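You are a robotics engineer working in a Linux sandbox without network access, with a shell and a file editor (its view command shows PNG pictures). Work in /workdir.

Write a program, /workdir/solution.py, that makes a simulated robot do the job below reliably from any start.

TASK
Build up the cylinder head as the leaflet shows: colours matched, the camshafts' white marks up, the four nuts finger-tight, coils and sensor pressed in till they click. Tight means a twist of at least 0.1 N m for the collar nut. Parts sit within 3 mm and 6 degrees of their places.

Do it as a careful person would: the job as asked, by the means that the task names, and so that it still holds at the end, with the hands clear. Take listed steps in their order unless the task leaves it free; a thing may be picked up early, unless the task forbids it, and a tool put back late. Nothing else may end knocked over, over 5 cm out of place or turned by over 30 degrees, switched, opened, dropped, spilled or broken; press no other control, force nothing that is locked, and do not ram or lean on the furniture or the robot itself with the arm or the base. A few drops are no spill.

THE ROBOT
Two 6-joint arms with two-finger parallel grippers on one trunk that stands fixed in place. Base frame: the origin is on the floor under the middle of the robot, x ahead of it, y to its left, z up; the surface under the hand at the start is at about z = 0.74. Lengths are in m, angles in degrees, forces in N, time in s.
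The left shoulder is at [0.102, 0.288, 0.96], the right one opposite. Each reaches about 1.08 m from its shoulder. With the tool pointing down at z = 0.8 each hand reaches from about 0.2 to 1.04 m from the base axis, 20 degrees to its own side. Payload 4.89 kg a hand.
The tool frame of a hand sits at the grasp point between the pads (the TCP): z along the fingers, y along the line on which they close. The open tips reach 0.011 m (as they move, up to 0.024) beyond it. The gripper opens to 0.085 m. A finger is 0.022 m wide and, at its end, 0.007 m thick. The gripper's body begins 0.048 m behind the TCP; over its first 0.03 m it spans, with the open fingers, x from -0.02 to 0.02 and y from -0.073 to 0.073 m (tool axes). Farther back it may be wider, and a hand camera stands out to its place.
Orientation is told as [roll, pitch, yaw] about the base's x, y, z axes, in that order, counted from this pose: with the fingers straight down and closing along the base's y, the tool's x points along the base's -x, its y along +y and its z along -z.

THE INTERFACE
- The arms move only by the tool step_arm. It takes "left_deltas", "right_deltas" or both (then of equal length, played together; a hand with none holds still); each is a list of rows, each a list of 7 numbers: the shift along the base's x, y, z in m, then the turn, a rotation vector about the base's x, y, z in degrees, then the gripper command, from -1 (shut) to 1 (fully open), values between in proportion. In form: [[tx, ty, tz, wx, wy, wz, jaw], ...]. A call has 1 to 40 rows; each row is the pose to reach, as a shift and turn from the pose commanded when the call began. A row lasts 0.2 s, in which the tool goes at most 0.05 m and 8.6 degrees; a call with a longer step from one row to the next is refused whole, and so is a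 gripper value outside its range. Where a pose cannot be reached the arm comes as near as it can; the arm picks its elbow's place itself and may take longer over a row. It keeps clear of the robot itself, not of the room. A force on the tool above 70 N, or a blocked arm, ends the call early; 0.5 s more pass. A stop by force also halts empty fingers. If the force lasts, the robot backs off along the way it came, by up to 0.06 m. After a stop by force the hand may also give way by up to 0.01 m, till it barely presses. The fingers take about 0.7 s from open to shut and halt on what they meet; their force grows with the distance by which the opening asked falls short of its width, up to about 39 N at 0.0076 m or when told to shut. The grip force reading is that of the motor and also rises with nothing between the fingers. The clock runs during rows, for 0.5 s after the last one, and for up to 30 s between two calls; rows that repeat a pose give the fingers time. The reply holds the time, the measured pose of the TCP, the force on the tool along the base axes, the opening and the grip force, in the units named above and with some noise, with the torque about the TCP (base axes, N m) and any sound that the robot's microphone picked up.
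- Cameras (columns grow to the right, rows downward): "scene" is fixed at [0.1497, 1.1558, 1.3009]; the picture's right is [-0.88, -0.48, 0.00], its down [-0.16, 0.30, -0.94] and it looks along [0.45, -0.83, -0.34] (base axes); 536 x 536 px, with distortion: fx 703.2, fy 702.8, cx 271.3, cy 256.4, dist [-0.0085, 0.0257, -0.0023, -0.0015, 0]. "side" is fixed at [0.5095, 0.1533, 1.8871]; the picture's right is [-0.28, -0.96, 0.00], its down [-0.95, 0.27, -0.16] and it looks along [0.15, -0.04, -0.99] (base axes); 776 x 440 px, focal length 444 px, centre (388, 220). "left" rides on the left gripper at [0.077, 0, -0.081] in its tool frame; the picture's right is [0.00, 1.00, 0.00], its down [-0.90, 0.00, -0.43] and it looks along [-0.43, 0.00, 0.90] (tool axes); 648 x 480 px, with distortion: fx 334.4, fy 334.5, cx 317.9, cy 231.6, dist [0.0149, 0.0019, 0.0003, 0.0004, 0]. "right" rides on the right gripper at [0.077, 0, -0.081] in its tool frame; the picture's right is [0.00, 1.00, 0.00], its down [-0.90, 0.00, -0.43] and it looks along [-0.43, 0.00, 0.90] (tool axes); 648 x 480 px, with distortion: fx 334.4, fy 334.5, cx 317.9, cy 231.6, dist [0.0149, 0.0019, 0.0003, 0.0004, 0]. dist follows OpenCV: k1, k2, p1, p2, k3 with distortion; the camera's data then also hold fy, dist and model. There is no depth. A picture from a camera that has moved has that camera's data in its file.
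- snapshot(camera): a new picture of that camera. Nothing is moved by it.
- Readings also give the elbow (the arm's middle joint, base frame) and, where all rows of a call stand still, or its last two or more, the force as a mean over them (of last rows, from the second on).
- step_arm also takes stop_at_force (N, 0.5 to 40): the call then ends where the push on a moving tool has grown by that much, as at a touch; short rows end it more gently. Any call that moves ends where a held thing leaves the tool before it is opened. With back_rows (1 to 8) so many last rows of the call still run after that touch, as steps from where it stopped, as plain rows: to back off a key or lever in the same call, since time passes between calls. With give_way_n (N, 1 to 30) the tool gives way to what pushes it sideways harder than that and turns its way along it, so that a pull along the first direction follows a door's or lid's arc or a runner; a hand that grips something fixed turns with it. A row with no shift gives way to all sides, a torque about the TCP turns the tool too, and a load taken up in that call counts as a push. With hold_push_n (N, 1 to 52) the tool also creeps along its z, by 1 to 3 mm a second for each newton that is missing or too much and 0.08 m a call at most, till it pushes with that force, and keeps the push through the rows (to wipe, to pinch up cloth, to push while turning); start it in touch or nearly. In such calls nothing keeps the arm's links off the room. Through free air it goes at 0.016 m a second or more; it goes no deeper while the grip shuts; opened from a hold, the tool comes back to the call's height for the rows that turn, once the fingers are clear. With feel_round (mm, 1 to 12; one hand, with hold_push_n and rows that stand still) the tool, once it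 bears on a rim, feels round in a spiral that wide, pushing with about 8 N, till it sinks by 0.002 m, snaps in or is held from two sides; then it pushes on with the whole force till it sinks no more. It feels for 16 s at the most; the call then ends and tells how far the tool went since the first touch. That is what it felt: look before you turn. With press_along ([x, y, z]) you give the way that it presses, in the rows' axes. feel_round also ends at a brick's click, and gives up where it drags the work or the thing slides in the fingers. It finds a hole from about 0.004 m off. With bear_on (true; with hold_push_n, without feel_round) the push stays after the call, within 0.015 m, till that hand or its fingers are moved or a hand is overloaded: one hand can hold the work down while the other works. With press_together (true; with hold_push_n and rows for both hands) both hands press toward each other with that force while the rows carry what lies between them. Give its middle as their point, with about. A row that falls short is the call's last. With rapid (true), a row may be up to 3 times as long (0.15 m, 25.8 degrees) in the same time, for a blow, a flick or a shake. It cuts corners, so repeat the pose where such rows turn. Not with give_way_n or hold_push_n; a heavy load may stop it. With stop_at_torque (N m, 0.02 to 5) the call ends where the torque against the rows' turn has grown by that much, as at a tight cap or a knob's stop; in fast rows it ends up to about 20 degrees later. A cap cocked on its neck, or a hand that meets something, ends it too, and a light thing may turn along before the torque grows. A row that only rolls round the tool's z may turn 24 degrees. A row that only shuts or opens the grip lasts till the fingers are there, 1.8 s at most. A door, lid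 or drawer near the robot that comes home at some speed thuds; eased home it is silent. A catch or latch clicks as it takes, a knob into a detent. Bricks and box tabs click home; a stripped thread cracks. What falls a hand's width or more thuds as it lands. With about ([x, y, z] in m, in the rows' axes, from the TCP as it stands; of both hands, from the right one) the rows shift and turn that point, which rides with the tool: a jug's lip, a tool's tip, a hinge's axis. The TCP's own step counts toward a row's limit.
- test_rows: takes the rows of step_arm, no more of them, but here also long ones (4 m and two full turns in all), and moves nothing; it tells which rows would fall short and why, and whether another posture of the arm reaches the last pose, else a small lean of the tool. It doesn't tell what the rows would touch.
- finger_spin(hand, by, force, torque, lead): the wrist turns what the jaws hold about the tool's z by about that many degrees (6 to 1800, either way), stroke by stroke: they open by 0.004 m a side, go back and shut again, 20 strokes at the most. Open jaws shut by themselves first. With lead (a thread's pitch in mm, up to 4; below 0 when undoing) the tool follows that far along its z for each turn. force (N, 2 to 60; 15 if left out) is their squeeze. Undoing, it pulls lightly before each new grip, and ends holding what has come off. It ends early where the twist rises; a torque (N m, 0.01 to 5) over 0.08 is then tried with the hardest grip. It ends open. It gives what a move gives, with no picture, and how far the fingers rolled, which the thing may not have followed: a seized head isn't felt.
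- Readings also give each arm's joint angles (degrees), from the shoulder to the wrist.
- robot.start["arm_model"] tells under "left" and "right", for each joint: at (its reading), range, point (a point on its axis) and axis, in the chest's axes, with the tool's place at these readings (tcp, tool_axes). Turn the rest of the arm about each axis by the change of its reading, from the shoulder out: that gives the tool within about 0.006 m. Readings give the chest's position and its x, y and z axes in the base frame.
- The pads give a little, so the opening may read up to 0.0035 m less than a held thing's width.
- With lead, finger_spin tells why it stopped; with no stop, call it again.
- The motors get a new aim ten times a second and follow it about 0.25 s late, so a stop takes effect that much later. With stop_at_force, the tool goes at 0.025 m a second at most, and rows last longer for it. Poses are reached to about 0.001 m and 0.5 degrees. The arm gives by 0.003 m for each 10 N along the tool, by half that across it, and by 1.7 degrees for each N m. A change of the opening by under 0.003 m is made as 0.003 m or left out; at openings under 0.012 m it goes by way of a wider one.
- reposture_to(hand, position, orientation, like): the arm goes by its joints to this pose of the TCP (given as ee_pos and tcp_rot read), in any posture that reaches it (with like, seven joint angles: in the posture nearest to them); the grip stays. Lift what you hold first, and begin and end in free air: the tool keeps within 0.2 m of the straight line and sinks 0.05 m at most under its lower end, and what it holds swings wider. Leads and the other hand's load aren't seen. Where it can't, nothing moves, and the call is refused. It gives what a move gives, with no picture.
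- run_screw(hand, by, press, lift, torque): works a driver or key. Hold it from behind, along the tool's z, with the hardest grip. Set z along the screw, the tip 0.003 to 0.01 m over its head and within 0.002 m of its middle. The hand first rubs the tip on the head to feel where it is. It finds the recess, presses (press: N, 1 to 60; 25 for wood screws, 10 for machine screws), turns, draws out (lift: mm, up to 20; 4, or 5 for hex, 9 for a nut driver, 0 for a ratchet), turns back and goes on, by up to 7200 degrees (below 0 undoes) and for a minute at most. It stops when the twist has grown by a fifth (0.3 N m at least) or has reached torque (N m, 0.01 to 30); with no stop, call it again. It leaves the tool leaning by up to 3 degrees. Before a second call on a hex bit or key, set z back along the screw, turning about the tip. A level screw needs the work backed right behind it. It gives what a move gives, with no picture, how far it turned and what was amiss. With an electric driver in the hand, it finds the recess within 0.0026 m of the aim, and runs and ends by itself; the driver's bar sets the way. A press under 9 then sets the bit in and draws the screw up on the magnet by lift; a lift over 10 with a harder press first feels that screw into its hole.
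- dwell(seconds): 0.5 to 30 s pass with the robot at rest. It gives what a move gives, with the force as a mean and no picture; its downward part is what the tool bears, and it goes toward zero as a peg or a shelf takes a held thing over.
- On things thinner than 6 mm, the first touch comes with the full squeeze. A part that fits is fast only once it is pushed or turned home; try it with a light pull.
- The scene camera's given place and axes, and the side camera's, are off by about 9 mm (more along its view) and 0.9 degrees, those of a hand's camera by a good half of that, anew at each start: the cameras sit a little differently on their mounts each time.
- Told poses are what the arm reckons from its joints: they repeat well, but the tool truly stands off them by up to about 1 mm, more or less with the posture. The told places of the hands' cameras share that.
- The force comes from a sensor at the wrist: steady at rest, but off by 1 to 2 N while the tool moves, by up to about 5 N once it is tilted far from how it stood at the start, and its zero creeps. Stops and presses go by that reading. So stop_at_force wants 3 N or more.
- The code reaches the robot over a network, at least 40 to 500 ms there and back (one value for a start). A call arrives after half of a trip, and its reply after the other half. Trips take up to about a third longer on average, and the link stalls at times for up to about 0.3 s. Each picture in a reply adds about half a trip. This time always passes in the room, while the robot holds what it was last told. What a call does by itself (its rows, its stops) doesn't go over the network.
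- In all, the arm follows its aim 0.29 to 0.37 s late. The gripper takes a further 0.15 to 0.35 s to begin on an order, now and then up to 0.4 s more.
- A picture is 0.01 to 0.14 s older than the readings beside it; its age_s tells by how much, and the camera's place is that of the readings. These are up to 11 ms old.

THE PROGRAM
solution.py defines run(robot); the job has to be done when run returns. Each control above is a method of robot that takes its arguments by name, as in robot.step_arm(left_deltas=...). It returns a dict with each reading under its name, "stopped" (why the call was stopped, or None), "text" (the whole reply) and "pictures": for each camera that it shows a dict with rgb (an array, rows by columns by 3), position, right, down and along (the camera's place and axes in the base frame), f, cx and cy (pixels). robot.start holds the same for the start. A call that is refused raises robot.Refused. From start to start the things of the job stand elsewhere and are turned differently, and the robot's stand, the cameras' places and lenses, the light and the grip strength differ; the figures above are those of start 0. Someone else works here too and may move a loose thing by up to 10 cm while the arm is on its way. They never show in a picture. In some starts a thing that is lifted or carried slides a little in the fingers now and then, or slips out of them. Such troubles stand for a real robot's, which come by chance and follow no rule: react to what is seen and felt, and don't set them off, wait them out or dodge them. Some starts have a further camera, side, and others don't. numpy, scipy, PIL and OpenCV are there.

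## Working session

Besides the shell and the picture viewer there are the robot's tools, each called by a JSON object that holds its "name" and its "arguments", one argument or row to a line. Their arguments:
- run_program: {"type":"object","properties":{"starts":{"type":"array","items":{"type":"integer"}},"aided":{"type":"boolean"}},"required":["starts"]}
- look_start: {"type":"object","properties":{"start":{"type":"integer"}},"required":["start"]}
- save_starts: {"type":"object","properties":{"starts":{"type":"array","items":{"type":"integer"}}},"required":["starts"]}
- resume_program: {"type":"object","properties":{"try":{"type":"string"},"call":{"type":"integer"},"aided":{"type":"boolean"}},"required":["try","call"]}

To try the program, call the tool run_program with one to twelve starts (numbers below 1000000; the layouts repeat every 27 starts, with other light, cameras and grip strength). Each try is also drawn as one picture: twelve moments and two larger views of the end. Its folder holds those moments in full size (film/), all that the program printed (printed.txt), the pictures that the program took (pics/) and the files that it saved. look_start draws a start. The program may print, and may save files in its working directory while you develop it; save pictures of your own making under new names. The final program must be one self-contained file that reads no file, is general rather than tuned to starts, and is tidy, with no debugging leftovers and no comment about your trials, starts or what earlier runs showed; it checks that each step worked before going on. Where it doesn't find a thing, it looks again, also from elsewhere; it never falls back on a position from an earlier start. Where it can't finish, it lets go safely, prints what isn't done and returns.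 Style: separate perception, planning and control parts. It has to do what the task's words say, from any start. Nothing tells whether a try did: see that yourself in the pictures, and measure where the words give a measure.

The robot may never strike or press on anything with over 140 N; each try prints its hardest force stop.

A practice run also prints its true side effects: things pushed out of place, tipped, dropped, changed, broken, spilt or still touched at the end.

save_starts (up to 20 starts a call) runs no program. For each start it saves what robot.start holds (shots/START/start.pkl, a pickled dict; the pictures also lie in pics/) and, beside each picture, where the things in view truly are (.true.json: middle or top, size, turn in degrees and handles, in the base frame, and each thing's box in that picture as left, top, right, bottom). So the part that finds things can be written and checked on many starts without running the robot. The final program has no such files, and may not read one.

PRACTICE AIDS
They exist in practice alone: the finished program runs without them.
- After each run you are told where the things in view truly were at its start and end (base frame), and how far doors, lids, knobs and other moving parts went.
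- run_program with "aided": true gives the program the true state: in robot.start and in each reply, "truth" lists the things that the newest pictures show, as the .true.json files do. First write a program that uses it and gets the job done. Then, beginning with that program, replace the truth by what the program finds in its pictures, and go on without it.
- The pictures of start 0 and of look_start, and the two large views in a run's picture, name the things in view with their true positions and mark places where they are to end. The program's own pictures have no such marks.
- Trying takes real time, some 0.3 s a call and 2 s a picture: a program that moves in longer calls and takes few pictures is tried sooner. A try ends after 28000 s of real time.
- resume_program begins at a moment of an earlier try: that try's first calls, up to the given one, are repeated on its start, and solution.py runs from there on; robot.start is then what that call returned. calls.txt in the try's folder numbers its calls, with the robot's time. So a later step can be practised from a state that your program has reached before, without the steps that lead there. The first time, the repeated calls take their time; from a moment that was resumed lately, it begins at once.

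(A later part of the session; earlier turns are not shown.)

```bash
cd /workdir; cat src/70_lookout.py src/60_arm.py
```

```text
# ======================================================================================
# CONTROL: getting to know the bench
# ======================================================================================

HEAD_SEARCH = [(0.72, -0.05), (0.55, -0.42), (0.55, 0.42), (0.45, -0.1), (0.9, -0.35), (0.9, 0.35), (0.25, -0.6), (0.25, 0.6)]
OPENINGS = np.array([0.0, 0.018, 0.036, 0.054, 0.07, FINGER_OPEN])
CALIBRATION_VIEWS = [(-150, 15), (-90, 42), (-30, 20), (25, 45), (85, 15), (145, 35)]


class Lookout:
    """Moves the arms, one at a time, and keeps the scene up to date."""

    def __init__(self, robot):
        self.robot = robot
        self.all_arms = [Arm(robot, side) for side in ("left", "right")]
        self.arms, self.active, self.scene = list(self.all_arms), None, None
        self.finds = np.full((1, 3), np.inf)
        self.unknown = [box((-2000, 2000), (-2000, 2000), (0, BENCH_LEVEL / MM + 275))]

    def obstacles(self, arm, *without):
        """What an arm has to keep clear of once it is its turn."""
        others = [solid for other in self.all_arms if other is not arm
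                  for solid in other.solids(other.parking if other is self.active else other.pose)]
        return others + self.unknown + (self.scene.obstacles(*without) if self.scene else [])

    def set_fingers(self, arm, opening):
        """Opens or shuts the empty fingers, after rising as far as it takes to give them room."""
        if abs(opening - arm.opening) > 3 * MM:
            column, obstacles = arm.planner.column(arm.aim, arm.aim[2, 3] + 0.08), self.obstacles(arm)
            passed = OPENINGS[(OPENINGS > min(opening, arm.opening) - 0.01) & (OPENINGS < max(opening, arm.opening) + 0.01)]
            room = np.min([arm.planner.clearance(column, hand_body(width), obstacles, 2 * MM) for width in passed], axis=0)
            arm.follow(column[1:np.argmax(room) + 1])
            arm.grip(opening)

    def travel(self, arm, target, *without, opening=None, hold=1, way=None):
        self.use(arm)
        if opening is not None:
            self.set_fingers(arm, opening)
        if way is None:
            way = arm.planner.way(arm.aim, target, arm.body(), self.obstacles(arm, *without))
        if way is None:
            arm.barred.append(target)
            arm.rise(0.03)
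            raise Trouble("no free way")
        stopped = arm.follow(way, opening, hold)
        if stopped or apart(arm.pose, target)[0] > 4 * MM:
            arm.barred.append(target)
            raise Trouble(f"the {arm.side} arm did not get to its pose ({stopped})")

    def park(self, arm):
        self.active = arm
        self.travel(arm, arm.parking, hold=0)
        self.active = None

    def use(self, arm):
        if self.active not in (arm, None):
            self.park(self.active)
        self.active = arm

    def view_of(self, target, distances, arms=None, **wishes):
        """A picture of the target by the arm that sees it best, or None if none can."""
        for _ in range(3):
            options = []
            for arm in arms or self.arms:
                found = best_view(arm, target, distances, self.obstacles(arm), **wishes)
                if found:
                    far = np.linalg.norm(target - arm.kinematics.shoulder)
                    options.append((found[1] + 3 * far + 0.5 * (arm is not self.active), found[0], arm))
            if not options:
                break
            _, T, arm = min(options, key=lambda option: option[0])
            try:
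                self.travel(arm, T, opening=FINGER_OPEN)
                return arm.look()
            except Trouble as trouble:
                log('TROUBLE on the way to a view', trouble)  #dev
                continue
        return None

    def find_the_head(self):
        views = []
        for x, y in HEAD_SEARCH:
            views += filter(None, [self.view_of(np.array([x, y, BENCH_LEVEL]), (0.5, 0.46, 0.42), slant=5)])
            fit = views and find_head(views[-1], BENCH_LEVEL + DECK_HEIGHT * MM)
            if fit:
                self.scene = Scene(fit.pose)
                return views
        raise Trouble("the cylinder head was not found")

    def scan(self, views, times, distances=(0.42, 0.46, 0.5)):
        """Adds views until they show each place in the zone this many times."""
        points = zone_points(self.scene.head, 30) + 0.01 * EZ
        local = place(inverse(self.scene.head), points) / MM
        points = points[(np.abs(local[:, 0]) < 500) & (local[:, 1] > -240) & (local[:, 1] < 370)]
        solids = self.scene.solids()
        points = points[np.min([solid.distance(points) for solid in solids], axis=0) > 8 * MM]
        if self.scene.bench is not None:
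            points = points[self.scene.to_edge(points) > -0.02]
        distance, hopeless = np.linalg.norm(points[:, None] - points, axis=-1), np.zeros(len(points), bool)
        for _ in range(14):
            shown = sum(view.shows(points, solids, 20) & (angle_between(view.eye - points, EZ) < 42) for view in views)
            wanted = (shown < times) & ~hopeless
            gains = wanted * (np.exp(-(distance / 0.14) ** 2) @ wanted)
            if gains.max() < 3:
                break
            handy = np.linalg.norm(points - (self.active or self.arms[0]).pose[:3, 3], axis=1)
            best = np.argmax(gains * np.exp(-handy / 0.4))
            hopeless |= distance[best] < 0.05
            views += filter(None, [self.view_of(points[best], distances, slant=5, avoid=[view.eye for view in views if times > 1])])
        return views

    def calibrate_cameras(self):
        """Finds each camera's true place on its hand, and the head's exact pose."""
        heads = {}
        for arm in sorted(self.all_arms, key=lambda arm: arm is not self.active):
            views, found = [], None
            for shift in (0, 25):
                for wrist, slant in CALIBRATION_VIEWS:
                    views += filter(None, [self.view_of(self.scene.head[:3, 3], (0.21, 0.25, 0.3), [arm], slant=slant, wrist=wrist + shift)])
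                found = calibrate(views, arm.mount, self.scene.head)
                if found:
                    arm.mount, heads[arm] = found
                    arm.gains = white_balance([arm.corrected(view) for view in views], heads[arm])
                    break
        if not heads:
            raise Trouble("the cameras could not be calibrated")
        self.arms, poses = list(heads), np.array(list(heads.values()))
        self.scene.head = pose(poses[:, :3, 3].mean(0), Rotation.from_matrix(poses[:, :3, :3]).mean().as_matrix())
        for arm in self.arms:
            arm.shift_by(self.scene.head[:3, 3] - heads[arm][:3, 3])

    def survey(self):
        for arm in self.all_arms:
            self.park(arm)
        views = self.scan(self.find_the_head(), 1)
        self.unknown = moved([box((-2000, 2000), (-2000, 2000), (-500, 55)), box((-2000, 2000), (190, 2000), (-500, 210))], self.scene.head)
        self.calibrate_cameras()
        views = [view.arm.corrected(view) for view in views if view.arm in self.arms]
        self.scene.search(views)
        for times in (2, 3):
            if any(self.scene.missing(kind) for kind in PARTS + [LEAFLET, BLOCK, CRADLE]):
                self.scene.search(self.scan(views, times))
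        if not self.scene.missing(LEAFLET):
            self.unknown = []

    def look_round(self, target, distances, slants, before=(), **wishes):
        """Pictures of the target at these slants, each from another side than those before."""
        views = []
        for slant in slants:
            avoid = [view.eye for view in (*before, *views)]
            views += filter(None, [self.view_of(target, distances, slant=slant, avoid=avoid, **wishes)])
        return views

    def look_for(self, kind, near):
        """Searches for a lost part, first round where it last was, then farther off, then everywhere.

        A doubtful find counts only after a wider search, and only at the very end if it has counted before.
        """
        scene, views, found = self.scene, [], []
        near = near * [1, 1, 0] + min(near[2], scene.level + 0.045) * EZ
        ring = near + turn(EZ, np.arange(0, 360, 72)) @ [0.17, 0, 0]
        everywhere = zone_points(scene.head, 220) + 0.03 * EZ
        for stage, centres in enumerate(([near], ring, everywhere, everywhere)):
            if stage == 0:
                views += self.look_round(near, (0.27, 0.31, 0.35), (8, 32, 32))
            elif stage == 1:
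                views += self.look_round(near, (0.42, 0.46, 0.38), (8, 28, 28), views)
            else:
                self.scan(views, stage)
            scene.forget_gone(views)
            for thing in scene.fallen(kind, views, [centre for centre in centres if scene.to_edge(centre) > -0.1])[:2]:
                if not any(map(is_sure, found)) and self.bears_out(thing, views):
                    found.append(thing)
            for thing in sorted(found, key=lambda thing: -thing.quality):
                if is_sure(thing) or stage == 3 or (stage > 0 and np.linalg.norm(self.finds - thing.middle, axis=1).min() > 0.012):
                    log('FOUND', thing.kind.name, thing.middle * 1000, thing.pose[2, :3], round(thing.quality, 2), 'stage', stage)  #dev
                    self.finds = np.vstack([self.finds, thing.middle])
                    scene.add(thing, views)
                    return scene.search(views)
        raise Trouble(f"a {kind.name} can't be found", 8)

    def bears_out(self, thing, views):
        """Whether new pictures from close by show a candidate too. Takes its pose anew from them."""
        log('CANDIDATE', thing.kind.name, thing.middle * 1000, thing.pose[2, :3], round(thing.quality, 2))  #dev
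        if thing.quality < 0.36:
            return False
        self.scene.things.append(thing)
        try:
            close = self.look_round(thing.middle, close_range(thing.kind), (15, 38), views[-3:])
        finally:
            self.scene.things.remove(thing)
        views += close
        if not close or not self.scene.track(thing, close, sway=3.0):
            return False
        best = likeliest(thing.kind, [refit(thing.kind, T, views, self.scene.solids(), 2 * MM, 3.0)
                                      for T in (thing.pose, *thing.kind.mistakable(thing.pose))])
        thing.pose, thing.quality = best.pose, (thing.quality + best.quality) / 2
        return self.scene.bears(thing)


def is_sure(thing):
    return thing.quality > 1.4 * thing.kind.plausible


def close_range(kind):
    """The distances from which a part is best looked at."""
    return (0.23, 0.27, 0.32) if kind.radius > 0.07 else (0.19, 0.23, 0.28, 0.33)


# ======================================================================================
# CONTROL: one arm with its gripper and camera
# ======================================================================================

class Trouble(Exception):
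    """A step did not work as planned. The greater its weight, the less is to be hoped from trying again."""

    def __init__(self, text, weight=1):
        super().__init__(text)
        self.weight = weight


class Arm:
    def __init__(self, robot, side):
        self.robot, self.side = robot, side
        self.kinematics = Kinematics(robot.start, side)
        self.planner = Planner(self.kinematics)
        outward = turn(EZ, 45 * np.sign(self.kinematics.shoulder[1]))
        self.parking = pose(self.kinematics.shoulder + outward @ [0.38, 0, 0.22], outward @ TOOL_DOWN)
        self.offset, self.clicked = np.zeros(3), False
        self.take_in(robot.start)
        self.asked = self.opening
        self.mount = inverse(self.pose) @ camera_frame(robot.start["pictures"][side])
        self.gains = np.ones(3)
        self.load, self.barred = (), []

    def take_in(self, reply, aim=None):
        """Keeps the readings. Rows count from the commanded pose, which is not told: aim is the estimate of it."""
        def reading(name):
            return np.array(reply[f"{self.side}_{name}"], float)
        rotation = Rotation.from_euler("xyz", reading("tcp_rot"), degrees=True).as_matrix()
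        self.pose = pose(reading("ee_pos") + self.offset, rotation @ TOOL_DOWN)
        self.force, self.torque = reading("force"), reading("ft_torque")
        self.opening = float(np.clip(reading("grip_width"), 0.0, FINGER_OPEN))
        self.clicked |= any(sound in str(reply.get("heard")) for sound in ("snap", "click"))
        self.reply = reply  #dev
        if aim is None or not np.less(apart(aim, self.pose), (1.6 * MM, 1.0)).all():
            aim = self.pose
        self.aim = between(aim, self.pose, 0.15)

    def follow(self, poses, opening=None, hold=0, **options):
        """Moves through the poses, one to a row. Gives the reason if the motion was stopped."""
        if opening is not None:
            self.asked = opening
        jaw = float(np.clip(2 * self.asked / FINGER_OPEN - 1, -1, 1))
        poses = np.concatenate([poses, np.repeat(poses[-1:], hold, axis=0)])
        while len(poses):
            turns = turn_vector(poses[:, :3, :3] @ self.aim[:3, :3].T)
            count = min(40, *np.flatnonzero(np.linalg.norm(turns, axis=1) > 165) + 1, len(poses))
            rows = np.column_stack([poses[:, :3, 3] - self.aim[:3, 3], turns, np.full(len(poses), jaw)])
            try:
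                reply = self.robot.step_arm(**{f"{self.side}_deltas": rows[:count].tolist()}, **options)
            except self.robot.Refused as refusal:
                return str(refusal)
            self.take_in(reply, None if reply["stopped"] else poses[count - 1])
            poses = poses[count:]
            if reply["stopped"]:
                return reply["stopped"]
            if len(poses) and not np.less(apart(self.aim, poses[0]), (0.049, 8.5)).all():
                return "the arm fell short"
        return None

    def slide(self, target, step=0.03, **options):
        return self.follow(glide(self.aim, target, step=step), **options)

    def rise(self, height, step=0.015, **options):
        return self.follow(self.planner.drawn_in(glide(self.aim, shifted(self.aim, height * EZ), step=step), 2 * MM), **options)

    def withdraw(self):
        """Takes the open fingers off a part and up."""
        self.follow(self.planner.drawn_in(np.array([drawn_back(self.aim, height * MM) for height in (6, 18, 35, 45)]), 2 * MM))

    def close_in(self, target, height):
        """Comes down to the target as withdraw leaves it, feeling its way. Tells whether something was met."""
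        way = np.concatenate([glide(self.aim, drawn_back(target, height), step=0.02),
                              [drawn_back(target, left) for left in np.linspace(height, 0, 6)[1:]]])
        return bool(self.follow(self.planner.drawn_in(way, MM), stop_at_force=5))

    def settle(self, target, within=0.35 * MM):
        """Goes to the target, and takes out the level distance that the joints' friction leaves."""
        self.slide(target, hold=1)
        for _ in range(3):
            miss = (target[:3, 3] - self.pose[:3, 3]) * [1, 1, 0]
            if np.linalg.norm(miss) < within or self.follow(shifted(self.aim, 0.6 * miss)[None]):
                break

    def feel_down(self, depth, force, step):
        """Goes straight down by at most this depth, in steps. Tells whether something was met on the way."""
        drops = np.linspace(0, depth, int(np.ceil(depth / step)) + 1)[1:]
        return bool(self.follow(shifted(np.tile(self.aim, (len(drops), 1, 1)), -drops[:, None] * EZ), stop_at_force=force))

    def press(self, force, rows=3, **options):
        """Pushes straight down with this force."""
        return self.follow(self.aim[None], hold=rows - 1, hold_push_n=force, press_along=[0, 0, -1], **options)

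    def spin(self, angle, **options):
        """Turns what the fingers hold, stroke by stroke. Gives how far, and whether the twist stopped it."""
        try:
            reply = self.robot.finger_spin(hand=self.side, by=angle, lead=np.sign(angle) * THREAD_PITCH / MM, **options)
        except self.robot.Refused as refusal:
            return 0.0, str(refusal)
        self.take_in(reply)
        self.asked = self.opening
        return reply["fingers rolled"], reply["stopped"]

    def grip(self, opening):
        self.follow(self.aim[None], opening)

    @property
    def wrist(self):
        return self.kinematics.solve(self.pose)[0][5]

    def body(self):
        return hand_body(round(max(self.opening, self.asked), 3), self.load, 3 * MM)

    def misgivings(self, poses, within):
        """A cost for each time that something went wrong above or below these poses; less if farther off or turned otherwise."""
        costs = np.zeros(len(poses))
        for T in self.barred:
            distance = np.linalg.norm(poses[:, :2, 3] - T[:2, 3], axis=1)
            alike = np.einsum("nij,ij->n", poses[:, :3, :3], T[:3, :3]) > 2.9
            costs += 1.2 * (distance < within) * alike + 0.3 * (distance < within + 0.03)
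        return costs

    def solids(self, T):
        """The room that this arm takes up with its tool at T, for the other one to keep out of."""
        points = [self.kinematics.shoulder, *self.kinematics.solve(T)[2], T[:3, 3]]
        return [bar((a - 0.07 * unit(b - a)) / MM, (b + 0.07 * unit(b - a)) / MM, 100) for a, b in zip(points, points[1:])]

    def look(self):
        view = View(self.robot.snapshot(camera=self.side)["pictures"][self.side])
        view.arm, view.told_tool, view.opening = self, shifted(self.pose, -self.offset), self.opening
        return self.corrected(view)

    def corrected(self, view):
        """A view of this arm's camera, given what is known by now of the camera and the arm."""
        tips, links, _ = hand_solids(view.opening)
        view.tool = shifted(view.told_tool, self.offset)
        view.frame, view.screens = view.tool @ self.mount, moved(tips + links, view.tool)
        view.balance(self.gains)
        return view

    def shift_by(self, offset):
        """Takes into account that the tool truly stands this far off its told place."""
        self.pose, self.aim = shifted(np.array([self.pose, self.aim]), offset - self.offset)
        self.offset = offset
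```

```bash
cd /workdir; cat src/38_scene.py src/37_fallen.py
```

```text
class Scene:
    """What is known of the bench: the head's pose and all things."""

    def __init__(self, head):
        self.head, self.things, self.bench = head, [], None

    @property
    def level(self):
        return self.head[2, 3] - DECK_HEIGHT * MM

    def solids(self, *without):
        return moved(HEAD.solids, self.head) + solids_of(thing for thing in self.things if thing not in without)

    def obstacles(self, *without):
        """The solids, the bench, and walls round the zone, since nothing is known of what lies beyond."""
        (left, right), (_, back), height = ZONE[0], ZONE[1], (-400, 215)
        bounds = [box((-2000, 2000), (-2000, 2000), (-400, -DECK_HEIGHT)), box((-2000, 2000), (back, 2000), height),
                  box((-2000, left), (-200, back), height), box((right, 2000), (-200, back), height)]
        return moved(bounds, self.head) + self.solids(*without)

    def loose(self, kind):
        return [thing for thing in self.things if thing.kind is kind and thing.seat is None]

    def missing(self, kind):
        return kind.count - sum(thing.kind is kind for thing in self.things)

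    def search(self, views):
        """Adds the missing things that the views show lying on the bench."""
        survey = Survey(views, self.head, self.things)
        for thing in survey.complete()[len(self.things):]:
            self.add(thing, views)
        if self.bench is None:
            self.bench = survey.bench()

    def add(self, thing, views):
        if thing.kind in PARTS:
            thing.pose = refit_lengthwise(thing.kind, thing.pose, views, self.solids(), 3 * MM).pose
        if thing.kind in CAMSHAFTS.values():
            thing.pose = with_marks(thing.kind, thing.pose, views, self.solids())
        self.things.append(thing)
        for seat in SEATS:
            if seat.kind is thing.kind and not self.part_in(seat) and seat.holds(inverse(self.head) @ thing.pose):
                thing.seat = seat

    def part_in(self, seat):
        return next((thing for thing in self.things if thing.seat is seat), None)

    def fallen(self, kind, views, centres):
        """The likeliest candidates for a missing part, lying in any way round these points."""
        survey = Survey(views, self.head, self.things)
        starts = [thing.pose for thing in survey.tinted_parts() + survey.left_overs() if thing.kind is kind and thing.quality > 0.4]
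        starts += [self.head @ T for seat in SEATS if not self.part_in(seat) for T in seat.pockets(kind)]
        found = [thing for near in centres
                 for thing in Dragnet(survey, near, lambda places: self.to_edge(places) > -0.02).candidates(kind, starts)]
        return sorted(found, key=lambda thing: -thing.quality)

    def track(self, thing, views, slack=4 * MM, sway=None):
        """Fits a thing anew. Tells whether it is still about where it was."""
        others = self.solids(thing)
        fit = refit_lengthwise(thing.kind, thing.pose, views, others, slack, sway)
        log('      track', thing.kind.name, len(views), round(fit.quality, 2), fit.count, fit.x)  #dev
        if fit.support < 12 or fit.quality < thing.kind.plausible:
            return False
        thing.pose, thing.quality = fit.pose, fit.quality
        if thing.kind in CAMSHAFTS.values():
            thing.pose = with_marks(thing.kind, thing.pose, views, others)
        return True

    def bears(self, thing):
        """Whether a thing rests on the bench or on something else, and neither floats nor lies sunk."""
        skin = place(thing.pose, thing.kind.skin)
        height = skin[:, 2].min() - self.level
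        return height > -4 * MM and min(height, *(solid.distance(skin).min() for solid in self.solids(thing))) < 5 * MM

    def forget_gone(self, views):
        """Forgets the loose things in whose places the views show the bare bench, and gives them."""
        gone = []
        for thing in [thing for thing in self.things if thing.seat is None and thing.kind is not LEAFLET]:
            others, skin = self.solids(thing), place(thing.pose, thing.kind.skin[::3])
            seeing = [view for view in views if view.shows(skin, others, 10).mean() > 0.7]
            shown = [view.tints["bench"][view.covered(thing.solids, -2 * MM)] for view in seeing]
            if shown and np.concatenate(shown + [[0]]).mean() > 0.6 and refit(thing.kind, thing.pose, seeing, others).quality < 0.3:
                gone.append(thing)
        self.things = [thing for thing in self.things if thing not in gone]
        return gone

    def sits(self, thing, views):
        """Whether the views show a part in its seat, and the right way up. Takes a camshaft's roll anew."""
        kind, others = thing.kind, self.solids(thing)
        if kind in CAMSHAFTS.values():
            thing.pose = with_marks(kind, thing.pose, views, others)
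            if any(other.kind is BRIDGE and other.seat for other in self.things):
                return True
        fit, *wrong = (Fit(views, kind, free_moves(T, kind.middle), (1.5, 1.5, 1.0, 2, 2, 1), (4, 3, 2), others)
                       for T in (thing.pose, *kind.mistakable(thing.pose)))
        log('      sits', thing.seat.name, len(views), round(fit.quality, 2), fit.count, round(fit.merit), [round(w.merit) for w in wrong], fit.x)  #dev
        if fit.quality < 0.35 or max(other.merit for other in wrong) > 1.2 * fit.merit + 3:
            return False
        return thing.seat.holds(inverse(self.head) @ fit.pose)

    def head_in(self, view, others):
        """The head's pose as this view has it, which also takes out the arm's own errors."""
        fit = Fit([view], HEAD, free_moves(self.head, np.zeros(3)), (2, 2, 0.5, 0.15, 0.15, 0.3), (4, 3, 2), others)
        return fit.pose if fit.support > 50 and fit.quality > 0.4 else self.head

    def to_edge(self, points):
        """How far inside the bench's outline these points lie."""
        corners = self.bench[:, 0]
        inwards = unit(np.roll(corners, -1, axis=0) - corners)[:, ::-1] * [-1, 1]
        return dot(points[..., None, :2] - corners, inwards).min(-1)

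    def free_spots(self, margin):
        """Points on the bench that lie at least this far from its edges and from everything on it."""
        points = zone_points(self.head, 20)
        points = points[self.to_edge(points) > margin]
        room = np.min([solid.distance(points + 0.01 * EZ) for solid in self.solids()], axis=0)
        return points[room > margin]


def with_marks(kind, T, views, others):
    """A camshaft's pose, rolled about its axis to where its white marks show."""
    rolls = np.arange(-180.0, 180.0, 3.0)
    poses = T @ pose(R=turn(EZ, rolls))
    along = grid([9.6], [0], range(-10, 11, 4)) * MM
    scores, counts = np.zeros(len(rolls)), np.zeros(len(rolls))
    for view in views:
        points = place(poses, along)
        shown = view.shows(points, others) & (dot(unit(view.eye - points), poses[:, None, :3, 0]) > 0.3)
        colours = view.sample(view.project(points))
        scores += np.sum(shown * colours.min(-1) / (colours.max(-1) + 10), axis=1)
        counts += shown.sum(1)
    whiteness = np.where(counts > 2, scores / np.maximum(counts, 1), 0.0)
    whiteness = np.mean([np.roll(whiteness, shift) for shift in range(-3, 4)], axis=0)
    if whiteness.max() < 0.62:
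        return poses[np.argmin(np.mean([np.roll(counts, shift) for shift in range(-25, 26)], axis=0))] if counts.any() else T
    start, marks = poses[np.argmax(whiteness)], Model(kind.solids, kind.marks)
    return Fit(views, marks, lambda x: start @ pose(R=turn(EZ, x[0])), (10,), (3, 2), others).pose


def held_pose(kind, hold, view):
    """The tool's pose in the frame of the part that it holds, fitted from about hold; None if the part doesn't show."""
    sag = turn(EY, np.degrees(np.arctan2(-view.tool[2, 0], -view.tool[2, 2])))
    pads = pose((fingertip(0.025) - 6 * MM) * EZ, sag)

    def fitted(spread, start=0.0):
        return Fit([view], kind, lambda x: view.tool @ pads @ small_move(x) @ inverse(pads) @ inverse(hold), spread, (6, 4, 3, 2), start=start)

    fit = fitted((0.7, 0.3, 0.7, 0.4, 1.5, 0.4))
    slid = max((fitted((0.8, 0.4, 3.0, 1.0, 5.0, 1.0), np.array([across, 0, down, 0, angle, 0]))
                for across, down, angle in product((-4, 0, 4), (-3, 0, 3, 6, 10), (-10, 0, 10))), key=lambda fit: fit.merit)
    log('in hand', fit.x, 'q', round(fit.quality, 2), fit.count, round(fit.merit), 'wide', slid.x, round(slid.quality, 2), slid.count, round(slid.merit))  #dev
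    if slid.merit > 1.4 * fit.merit + 3:
        log('SLID', slid.x)  #dev
        fit = slid
    return inverse(fit.pose) @ view.tool if fit.quality > 0.33 else None


def sphere_points(count):
    heights = np.linspace(-1, 1, 2 * count + 1)[1::2]
    angles = np.arange(count) * np.pi * (3 - np.sqrt(5))
    return np.stack([np.cos(angles) * np.sqrt(1 - heights ** 2), np.sin(angles) * np.sqrt(1 - heights ** 2), heights], -1)


SIGHTS = sphere_points(160)


@lru_cache(maxsize=None)
def silhouettes(kind):
    """For each of the SIGHTS, points on a kind's outlines, and points a little farther along them."""
    result = []
    for eye in kind.middle + 0.3 * SIGHTS:
        points, tangents, _, _ = outline_points(kind.outlines, eye)
        seen = np.flatnonzero(~hidden(eye, points, kind.solids, -0.3 * MM))
        seen = seen[np.linspace(0, len(seen) - 1, 32).astype(int)]
        result.append(np.concatenate([points[seen], points[seen] + MM * tangents[seen]]))
    return np.array(result)


class EdgeMap:
    """How much more than elsewhere a view shows edges of each direction round each pixel."""

    BINS = 8

    def __init__(self, view, tolerance):
        image = np.sqrt(view.rgb + 10)
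        across, down = (cv2.Sobel(image, -1, dx, 1 - dx, scale=0.25) for dx in (1, 0))
        slopes = np.array([np.linalg.norm(down * np.cos(a) - across * np.sin(a), axis=-1)
                           for a in np.arange(self.BINS) * np.pi / self.BINS], np.float32)
        edges = np.clip((slopes - 0.15) / 0.6, 0, 1) * (slopes > 0.9 * slopes.max(0)) * ~view.covered(view.screens, MM)
        near = [cv2.GaussianBlur(cv2.dilate(edge, disc(tolerance)), (0, 0), tolerance / 2) for edge in edges]
        self.view, self.maps = view, np.array([edge - 0.7 * cv2.GaussianBlur(edge, (0, 0), 4 * tolerance) for edge in near])
        self.maps[:, [0, -1]] = self.maps[:, :, [0, -1]] = 0

    def scores(self, kind, poses):
        """How well the edges agree with a part at each of these poses."""
        eyes = np.einsum("ni,nij->nj", self.view.eye - poses[:, :3, 3], poses[:, :3, :3]) - kind.middle
        pixels = self.view.project(place(poses, silhouettes(kind)[np.argmax(eyes @ SIGHTS.T, axis=1)]))
        pixels, onward = np.split(pixels, 2, axis=1)
        bins = np.round(heading(onward - pixels) * self.BINS / 180).astype(int) % self.BINS
        return self.maps[(bins, *self.view.cells(pixels))].mean(1)


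class Dragnet:
    """Finds a part however it has come to rest, by trying it out on whatever is not bare bench."""

    RADIUS = 0.16

    def __init__(self, survey, near, allowed):
        self.survey, self.near, step, radius = survey, near, 4 * MM, self.RADIUS
        self.views = sorted(survey.views, key=lambda view: not view.shows(near[None], (), 40)[0])[:8]
        self.edges = [EdgeMap(view, 2.5 * MM / view.pixel_size(near)) for view in self.views]
        self.relief = Relief(survey.known, near - radius - 0.12, near + radius + 0.12, step, -2 * MM)
        self.relief.heights = np.maximum(self.relief.heights + 2 * MM, survey.level)
        marks = np.arange(-radius, radius, step)
        places = near * [1, 1, 0] + grid(marks, marks, [0])
        self.places = places[(np.linalg.norm(places - near * [1, 1, 0], axis=1) < radius) & allowed(places)]
        self.places = self.places[self.relief.under(self.places) < survey.level + 0.13]

    def tinted(self, tint, points, grow=0.0):
        """In how many views the tint shows within a distance of each point; for a negative one, all round it."""
        count = 0
        for view in self.views:
            mask = np.uint8(view.tints[tint] & ~view.covered(view.screens))
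            kernel = disc(2 * abs(grow) / view.pixel_size(self.near))
            mask = (cv2.dilate if grow > 0 else cv2.erode)(mask, kernel)
            mask[[0, -1]] = mask[:, [0, -1]] = 0
            count = count + mask[view.cells(view.project(points))]
        return count

    def resting_poses(self, kind):
        """The poses in which the part could lie: in any way if it is short, else tipped as its supports make it."""
        columns = self.places[:, None] + (self.relief.under(self.places)[:, None, None] + np.arange(5, 50, 8)[:, None] * MM) * EZ
        possible = self.tinted("bench", columns, -3 * MM) == 0
        banded = kind.tint != "hole" and kind.radius > 0.022
        if banded:
            possible &= self.tinted(kind.tint, columns, np.linalg.norm(kind.mark - kind.middle) + 8 * MM) > 0
        places, shape = self.places[possible.any(1)], kind.skin - kind.middle
        step = np.degrees(5 * MM / kind.radius)
        lying, poses = swing(kind.axis, EX), []
        for yaw in np.arange(0, 180 if kind is BRIDGE else 360, step) if len(places) else ():
            tilts = np.linspace(-90, 90, 9) if kind.radius < 0.03 else np.linspace(-16, 16, 33) * min(step * 0.75, 4)
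            turns = turn(EZ, yaw) @ turn(EY, tilts) @ lying
            heights = np.array([self.relief.bearing(places, shape @ R.T) for R in turns])
            lowest = heights <= heights.min(0) + (9 * MM if kind.radius < 0.03 else 1e-6)
            chosen, spots = np.nonzero(lowest)
            if kind.radius < 0.03:
                heights = np.minimum(heights, heights.min(0) + 2 * MM)
            poses.append(pose(places[spots] + heights[lowest][:, None] * EZ - turns[chosen] @ kind.middle, turns[chosen]))
        poses = np.concatenate(poses + [np.zeros((0, 4, 4))])
        spine = kind.middle + np.outer([-0.7, 0, 0.7], kind.axis) * np.abs(shape @ kind.axis).max()
        poses = poses[(self.tinted("bench", place(poses, spine), -3 * MM) == 0).all(1)]
        return poses[self.tinted(kind.tint, place(poses, kind.mark[None])[:, 0], 4 * MM) > 0] if banded else poses

    def candidates(self, kind, further=()):
        """The best fits of a part, from the most promising of its resting poses and from some further ones."""
        poses = self.resting_poses(kind)
        scores = np.concatenate([sum(edges.scores(kind, batch) for edges in self.edges)
                                 for batch in np.array_split(poses, len(poses) // 4000 + 1)])
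        ends = place(poses, kind.middle + np.outer([-1, 1], kind.axis) * kind.radius)
        starts = [T for T in further if np.linalg.norm(T[:2, 3] - self.near[:2]) < 2 * self.RADIUS]
        while len(starts) < 24 + len(further) and scores.max(initial=0) > 0:
            starts.append(poses[np.argmax(scores)])
            scores[np.linalg.norm(ends - ends[np.argmax(scores)], axis=-1).max(1) < 9 * MM] = 0
        fits = sorted(self.fitted(kind, starts), key=lambda fit: -fit.merit)[:4]
        fits = self.fitted(kind, [T for fit in fits for T in (fit.pose, *kind.mistakable(fit.pose))])
        self.fits, self.count = fits, len(poses)  #dev
        return [likeliest(kind, fits)] if fits else []

    def fitted(self, kind, starts):
        fits = [refit(kind, T, self.views, self.survey.known, 4 * MM, 6.0) for T in starts]
        return [fit for fit in fits if self.survey.admits(Thing(kind, fit.pose))]
```

```bash
cd /workdir; grep -n -A22 Traceback runs/018_start98/log.txt | cut -c1-170 | tail -30; cat dev/lg.py
```

```text
1293:[948 2772.6] Traceback (most recent call last):
1294-  File "solution.py", line 2876, in run
1295-    try: _run(r)
1296-         ~~~~^^^
1297-  File "solution.py", line 2781, in run
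1298-    job.build()
1299-    ~~~~~~~~~^^
1300-  File "solution.py", line 2761, in build
1301-    self.look_over(shafts + stage)
1302-    ~~~~~~~~~~~~~~^^^^^^^^^^^^^^^^
1303-  File "solution.py", line 2752, in look_over
1304-    self.confirm(thing, views)
1305-    ~~~~~~~~~~~~^^^^^^^^^^^^^^
1306-  File "solution.py", line 2644, in confirm
1307-    if not self.scene.sits(thing, views):
1308-           ~~~~~~~~~~~~~~~^^^^^^^^^^^^^^
1309-  File "solution.py", line 1323, in sits
1310-    fit, *wrong = (Fit(views, kind, free_moves(T, kind.middle), (1.5, 1.5, 1.0, 2, 2, 1), (4, 3, 2), others)
1311-    ^^^^^^^^^^^
1312-  File "solution.py", line 1323, in <genexpr>
1313-    fit, *wrong = (Fit(views, kind, free_moves(T, kind.middle), (1.5, 1.5, 1.0, 2, 2, 1), (4, 3, 2), others)
1314-                   ~~~^^^^^^^^^^^^^^^^^^^^^^^^^^^^^^^^^^^^^^^^^^^^^^^^^^^^^^^^^^^^^^^^^^^^^^^^^^^^^^^^^^^^^^
1315-  File "solution.py", line 756, in __init__
# usage: lg.py RUN first last [width]: compact log between two call numbers
import sys,re,glob
run=glob.glob('runs/'+sys.argv[1])[0]; a,b=int(sys.argv[2]),int(sys.argv[3]); w=int(sys.argv[4]) if len(sys.argv)>4 else 190
for l in open(run+'/log.txt'):
    m=re.match(r'\[ *(\d+) +[\d.]+\] (.*)',l)
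    if m and a<=int(m.group(1))<=b:
        t=re.sub(r'\s+',' ',m.group(2)).replace('[ ','[').replace(' ]',']').replace("'",''); t=re.sub(r' T \[.*?\]','',t); t=re.sub(r'(\d{3,})\.\d*',r'\1',t)
        print(m.group(1),t.strip()[:w])
```

```bash
cd /workdir; python3 dev/lg.py 018_start97 215 700 150 | grep -E "==|TROUBLE|FOUND|CAND|FORCED|MISSED|SHOVE|DROPPED|thud|stopped|GAVE|inspected|SLID|ODD" | grep -v "the push\|touch" | head -70; python3 dev/lg.py 018_start97 0 9999 150 | grep -E "^[0-9]+ (==|SEAT|###)" | head -30
```

```text
220 FORCED DROP blue camshaft at height 118
220 DROPPED blue camshaft [764 49.53 914]
229 CANDIDATE blue camshaft [957 66.38 763] [1. 0. 0.04] 0.64
235 FOUND blue camshaft [958 66.04 763] [-1. -0. 0.04] 0.53 stage 0
235 TROUBLE a blue camshaft was not where it had been
239 inspected blue camshaft [958 65.94 763] [-1. -0. 0.05]
239 == blue camshaft left cost 9.7 final False lean 31 51 to [-0.18 -0.98 -0.]
249 . l 12 {stop_at_force: 3.5} [757 318 784] [-50.2 7. -107] F [1.7 -0.2 -5.3] w 18.9 51.9 stopped in row 7 (left hand): the force on the tool changed by
264 CANDIDATE blue camshaft [736 319 771] [-1. -0.04 0.] 0.7
268 FOUND blue camshaft [737 319 771] [-0.99 -0.14 0.] 0.68 stage 0
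268 TROUBLE a blue camshaft was not where it had been
272 inspected blue camshaft [736 319 771] [-0.88 -0.48 -0.01]
272 == blue camshaft left cost 6.8 final False lean 31 45 to [0.26 -0.97 -0.]
282 . l 12 {stop_at_force: 3.5} [756 322 789] [44.9 0.7 80.4] F [2.3 0. -3.2] w 18.9 51.9 stopped in row 4 (left hand): the force on the tool changed by a
296 CANDIDATE blue camshaft [737 319 771] [-1. -0.01 0.01] 0.69
300 FOUND blue camshaft [737 319 771] [-0.93 -0.36 0.] 0.64 stage 0
300 TROUBLE a blue camshaft was not where it had been
304 inspected blue camshaft [737 319 771] [-0.88 -0.48 -0.01]
304 == blue camshaft left cost 6.8 final False lean 31 45 to [0.26 -0.97 -0.]
308 . l 9 {stop_at_force: 5} [723 327 784] [-51.8 -0.3 79.3] F [-3. -2.3 2.] w 34.8 0.0 stopped in row 9 (left hand): the force on the tool changed by as 
308 MISSED True 0.0348 0.0184
317 CANDIDATE blue camshaft [738 318 772] [-1. -0.02 0.01] 0.66
321 FOUND blue camshaft [738 318 771] [-0.99 -0.12 -0.] 0.65 stage 0
321 TROUBLE a blue camshaft was not where it had been
326 inspected blue camshaft [738 319 771] [-0.91 -0.41 0.]
326 == blue camshaft left cost 7.7 final False lean 36 45 to [0.26 -0.97 -0.]
330 . l 9 {stop_at_force: 5} [722 328 784] [53.8 -0.3 -100] F [-3.2 -2.7 2.1] w 34.8 0.1 stopped in row 9 (left hand): the force on the tool changed by as
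330 MISSED True 0.0348 0.0184
339 CANDIDATE blue camshaft [738 318 772] [-1. 0. -0.] 0.63
343 FOUND blue camshaft [738 318 772] [-0.87 -0.5 0.] 0.61 stage 0
343 TROUBLE a blue camshaft was not where it had been
347 inspected blue camshaft [738 318 772] [-0.9 -0.43 0.01]
347 == blue camshaft left cost 8.2 final False lean 35 45 to [0.26 -0.97 -0.]
351 . l 9 {stop_at_force: 5} [724 327 784] [53.2 0.1 -100] F [-3.5 -2.1 1.6] w 34.0 0.1 stopped in row 9 (left hand): the force on the tool changed by as 
351 MISSED True 0.034 0.0184
360 CANDIDATE blue camshaft [738 318 771] [-1. 0.01 0.] 0.63
364 FOUND blue camshaft [738 318 771] [-0.87 -0.49 -0.] 0.61 stage 0
364 TROUBLE a blue camshaft was not where it had been
369 inspected blue camshaft [738 319 772] [-0.8 -0.6 -0.01]
369 == blue camshaft left cost 10.6 final False lean 53 40 to [0.64 -0.77 -0.]
373 MISSED True 0.0348 0.0184
383 CANDIDATE blue camshaft [747 317 771] [-1. 0. 0.] 0.68
387 FOUND blue camshaft [747 317 772] [-0.59 -0.81 0.] 0.6 stage 0
387 TROUBLE a blue camshaft was not where it had been
391 inspected blue camshaft [747 317 772] [-0.48 -0.88 0.01]
391 == blue camshaft left cost 13.6 final False lean 45 51 to [0.91 -0.43 -0.]
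395 MISSED True 0.034 0.0184
404 CANDIDATE blue camshaft [758 316 777] [-1. 0.03 0.] 0.4
408 FOUND blue camshaft [757 316 772] [-0.86 -0.52 0.01] 0.62 stage 0
408 TROUBLE a blue camshaft was not where it had been
413 inspected blue camshaft [757 316 771] [-0.57 -0.82 -0.]
413 == blue camshaft left cost 11.9 final False lean 50 50 to [0.91 -0.42 0.]
417 MISSED True 0.034 0.0184
427 CANDIDATE blue camshaft [759 315 772] [-1. -0.04 0.01] 0.63
431 FOUND blue camshaft [759 315 772] [-0.87 -0.49 0.] 0.62 stage 0
431 TROUBLE a blue camshaft was not where it had been
436 inspected blue camshaft [760 315 771] [-0.64 -0.77 -0.]
436 == blue camshaft left cost 10.2 final False lean 40 40 to [0.64 -0.77 -0.]
440 MISSED True 0.034 0.0184
450 CANDIDATE blue camshaft [760 315 772] [-1. 0. 0.01] 0.6
454 FOUND blue camshaft [759 315 772] [-0.99 -0.16 0.] 0.63 stage 0
454 TROUBLE a blue camshaft was not where it had been
459 inspected blue camshaft [759 315 771] [-0.64 -0.77 0.]
459 == blue camshaft left cost 10.9 final False lean 40 40 to [0.64 -0.77 -0.]
463 MISSED True 0.034 0.0184
473 CANDIDATE blue camshaft [763 318 783] [-1. 0.01 -0.04] 0.28
479 CANDIDATE blue camshaft [760 327 771] [-1. -0. -0.02] 0.35
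479 CANDIDATE blue camshaft [747 18.82 822] [1. -0. -0.01] 0.29
503 CANDIDATE blue camshaft [759 315 772] [-1. -0. 0.06] 0.43
507 CANDIDATE blue camshaft [759 327 772] [-1. -0.01 -0.05] 0.36
60 #### STATE before blue tappet 1 call 60 real 101
63 == blue tappet 1 left cost 0.5 final True lean 0 0 to [0. 0. 1.]
76 #### STATE before blue tappet 2 call 76 real 120
79 == blue tappet 2 right cost 0.5 final True lean 0 0 to [0. 0. 1.]
92 #### STATE before blue tappet 3 call 92 real 143
96 == blue tappet 3 left cost 1.3 final True lean 12 12 to [0. 0. 1.]
110 #### STATE before blue tappet 4 call 110 real 167
114 == blue tappet 4 right cost 0.4 final True lean 0 0 to [0. 0. 1.]
129 #### STATE before red tappet 1 call 129 real 190
132 == red tappet 1 right cost 0.5 final True lean 0 0 to [0. 0. 1.]
148 #### STATE before red tappet 2 call 148 real 211
151 == red tappet 2 right cost 0.5 final True lean 0 0 to [0. 0. 1.]
167 #### STATE before red tappet 3 call 167 real 234
170 == red tappet 3 right cost 0.4 final True lean 0 0 to [0. 0. 1.]
183 #### STATE before red tappet 4 call 183 real 260
186 == red tappet 4 right cost 0.4 final True lean 0 0 to [0. 0. 1.]
204 #### STATE before blue camshaft call 204 real 286
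210 == blue camshaft left cost 2.3 final True lean 16 16 to [1. 0. 0.]
239 == blue camshaft left cost 9.7 final False lean 31 51 to [-0.18 -0.98 -0.]
272 == blue camshaft left cost 6.8 final False lean 31 45 to [0.26 -0.97 -0.]
304 == blue camshaft left cost 6.8 final False lean 31 45 to [0.26 -0.97 -0.]
326 == blue camshaft left cost 7.7 final False lean 36 45 to [0.26 -0.97 -0.]
347 == blue camshaft left cost 8.2 final False lean 35 45 to [0.26 -0.97 -0.]
369 == blue camshaft left cost 10.6 final False lean 53 40 to [0.64 -0.77 -0.]
391 == blue camshaft left cost 13.6 final False lean 45 51 to [0.91 -0.43 -0.]
413 == blue camshaft left cost 11.9 final False lean 50 50 to [0.91 -0.42 0.]
436 == blue camshaft left cost 10.2 final False lean 40 40 to [0.64 -0.77 -0.]
459 == blue camshaft left cost 10.9 final False lean 40 40 to [0.64 -0.77 -0.]
533 == blue camshaft left cost 11.0 final False lean 40 45 to [0.26 -0.97 -0.]
556 == blue camshaft left cost 14.1 final False lean 51 50 to [0.91 -0.42 0.]
```

```bash
cd /workdir; ls runs/018_start97 | head -30; ls runs/018_start97/film; cat dev/harness.py | head -150
```

```text
calls.txt
film
film.png
log.txt
pics
printed.txt
rec.pkl
solution.py
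state_bluecamshaft.pkl
state_bluetappet1.pkl
state_bluetappet2.pkl
state_bluetappet3.pkl
state_bluetappet4.pkl
state_bridge1.pkl
state_bridge2.pkl
state_redcamshaft.pkl
state_redtappet1.pkl
state_redtappet2.pkl
state_redtappet3.pkl
state_redtappet4.pkl
00_0s.png
01_54s.png
02_151s.png
03_251s.png
04_398s.png
05_839s.png
06_1067s.png
07_1506s.png
08_1872s.png
09_2317s.png
10_3206s.png
11_3523s.png


# ---- development harness ----
import pickle as _pk, time as _tm, traceback as _tb, os as _os
np.set_printoptions(precision=2, suppress=True, linewidth=220)
_LOG = open('log.txt', 'w'); _REC = []; _T0 = _tm.time(); _NOW = [0.0, 0]
def log(*a): print(f'[{_NOW[1]:3d} {_NOW[0]:6.1f}]', *a, file=_LOG, flush=True)
class _Robot:
    def __init__(s, r): s._r = r; s.start = r.start; s.Refused = r.Refused; s.truth = r.start.get('truth'); s.last = r.start
    def __getattr__(s, name):
        f = getattr(s._r, name)
        def call(**kw):
            if _tm.time() - _T0 > float(globals().get('_CAP') or 2400): raise SystemExit('time cap')
            try: rep = f(**kw)
            except s.Refused as e:
                _NOW[1] += 1; log('    . REFUSED', name, e); raise
            _NOW[1] += 1; _NOW[0] = rep.get('time_s', _NOW[0]); s.last = rep; s.truth = rep.get('truth') or s.truth
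            if name not in ('snapshot', 'test_rows'):
                h = kw.get('hand') or ('left' if 'left_deltas' in kw else 'right' if 'right_deltas' in kw else (_JOB[0].active or _JOB[0].arms[0]).side)
                extra = [l for l in rep['text'].split('\n') if l and not l.startswith(('time_s', 'left_', 'right_', 'chest', 'left joints', 'right joints'))]
                rows = kw.get(h + '_deltas')
                log('    .', name.replace('step_arm', ''), h[0], len(rows) if rows else '', {k: (np.round(v, 2).tolist()) for k, v in kw.items() if 'deltas' not in k and k != 'hand'} or '', (np.array(rep[h + '_ee_pos']) * 1000).round(1), np.array(rep[h + '_tcp_rot']), 'F', np.array(rep[h + '_force']), 'T', np.array(rep[h + '_ft_torque']), 'w', round(rep[h + '_grip_width'] * 1000, 1), rep[h + '_finger_force'], ' | '.join(extra))
            return rep
        return call
_look = Arm.look
def _look2(self):
    v = _look(self); v.index = len(_REC); j = _JOB[0]
    _REC.append(dict(side=self.side, tool=self.pose, opening=self.opening, mount=self.mount, gains=self.gains, call=_NOW[1], head=j.scene and j.scene.head, hold=j.hold if j.held else None, held=j.held and j.held.kind.name,
                     things=[(t.kind.name, t.pose, t.seat and t.seat.name) for t in j.scene.things if t is not j.held] if j.scene else [], truth=j.robot.truth))
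    _pk.dump(_REC, open('rec.pkl', 'wb')); log('    . look', self.side, v.index)
    return v
Arm.look = _look2
_ROLLED = []; _JOB = [None]; _init = Job.__init__; _fill = Job.fill; _survey = Job.survey
_KINDS = {k.name: k for k in PARTS + [LEAFLET, BLOCK, CRADLE]}
def _init2(self, robot): _JOB[0] = self; _init(self, robot)
def _save(j, name):
    _pk.dump(dict(call=_NOW[1], start=j.robot.start, head=j.scene.head, bench=j.scene.bench, active=j.active and j.active.side, used=[a.side for a in j.arms],
                  things=[(t.kind.name, t.pose, t.seat and t.seat.name) for t in j.scene.things],
                  arms={a.side: dict(mount=a.mount, gains=a.gains, offset=a.offset, asked=a.asked, pose=a.pose, aim=a.aim, opening=a.opening) for a in j.all_arms}), open(f'state_{name}.pkl', 'wb'))
def _fill2(self, seat):
    if self.is_done(seat): return
    _save(self, seat.name.replace(' ', '')); log('#### STATE before', seat.name, 'call', _NOW[1], 'real', round(_tm.time() - _T0))
    if seat.name == globals().get('_STOP'): raise SystemExit('stop')
    if globals().get('_ROLL') and seat.name in ('red camshaft', 'bridge 2', 'nut 4') and seat.name not in _ROLLED:
        _fill(self, seat); _ROLLED.append(seat.name); rng = np.random.default_rng(_NOW[1])
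        cam = [t for t in self.scene.things if t.kind in CAMSHAFTS.values()][rng.integers(2)]; T = cam.pose
        for _ in range(rng.integers(1, 3)):
            angle = rng.choice([-1, 1]) * rng.uniform(8, 35) if _ == 0 else angle; cam.pose = T @ pose(R=turn(EZ, angle)); log('FORCED ROLL', cam.kind.name, round(angle))
            try: self.true_up(cam)
            except Trouble as t: log('TROUBLE in forced roll', t)
        cam.pose = T; return
    if not globals().get('_DROPS'): return _fill(self, seat)
    _LEFT[0] = 1
    try: _fill(self, seat)
    except Trouble as t: log('GAVE UP', t)
def _survey2(self):
    if not globals().get('_RESUME'):
        _survey(self); log('found', {k: k2.count - self.scene.missing(k2) for k, k2 in _KINDS.items() if self.scene.missing(k2)} or 'all', 'head', self.scene.head[:3, 3] * 1000, [a.offset * 1000 for a in self.arms]); return
    st = _STATE; seats = {s.name: s for s in SEATS}; _NOW[1] = st['call']
    self.scene = Scene(st['head']); self.scene.bench = st['bench']; self.unknown = []
    for k, T, s in st['things']:
        self.scene.things.append(Thing(_KINDS[k], T)); self.scene.things[-1].seat = seats.get(s); self.scene.things[-1].finished = bool(s)
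    for a in self.all_arms:
        a.__dict__.update(st['arms'][a.side]); a.aim = st['arms'][a.side].get('aim', a.pose)
        if a.side == st['active']: self.active = a
    self.arms = [a for a in self.all_arms if a.side in st['used']]
_spin = Job.screw_down; _SPUN = [0]; _LEFT = [0]; _RNG = [None]
def _spin2(self, thing):
    _SPUN[0] += 1
    if _SPUN[0] <= int(globals().get('_SPINS') or 4): return _spin(self, thing)
    self.active.spin(150); log('spin skipped'); self.active.grip(0.021); self.active.rise(0.045); thing.finished = True
_travel = Job.travel
def _travel2(self, arm, target, *without, opening=None, hold=1, way=None):
    if way is not None and _LEFT[0] and len(way) > 8:
        _RNG[0] = _RNG[0] or np.random.default_rng(int(self.robot.start['pictures']['left']['rgb'].sum()) + _NOW[1])
        high = (way[:, 2, 3] - way[0, 2, 3] > 0.02) * 4.0 + 1; high[:3] = 0; i = _RNG[0].choice(len(way), p=high / high.sum())
        if _RNG[0].random() < float(_DROPS) and (self.held.kind.name not in ('blue tappet', 'red tappet') or _RNG[0].random() < 0.5):
            _LEFT[0] = 0; arm.follow(way[:max(i - 3, 1)]); arm.follow(way[max(i - 3, 1):i + 1], arm.opening + 0.007); arm.rise(0.03); arm.grip(0.0)
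            log('FORCED DROP', self.held.kind.name, 'at height', round((place(way[i] @ inverse(self.hold), self.held.kind.skin)[:, 2].min() - self.scene.level) * 1000)); raise Trouble('forced')
        _LEFT[0] = 0
    return _travel(self, arm, target, *without, opening=opening, hold=hold, way=way)
Job.travel = _travel2
Job.screw_down = _spin2
Job.__init__, Job.fill, Job.survey = _init2, _fill2, _survey2
_run = run
def run(robot):
    global _STATE
    r = _Robot(robot)
    if globals().get('_RESUME'): _STATE = _pk.load(open(_RESUME, 'rb')); r.start = _STATE['start']
    try: _run(r)
    except BaseException:
        log(_tb.format_exc()); print(_tb.format_exc().strip().split(chr(10))[-1])
    log('real time', round(_tm.time() - _T0), 'cpu', round(_tm.process_time()))
```

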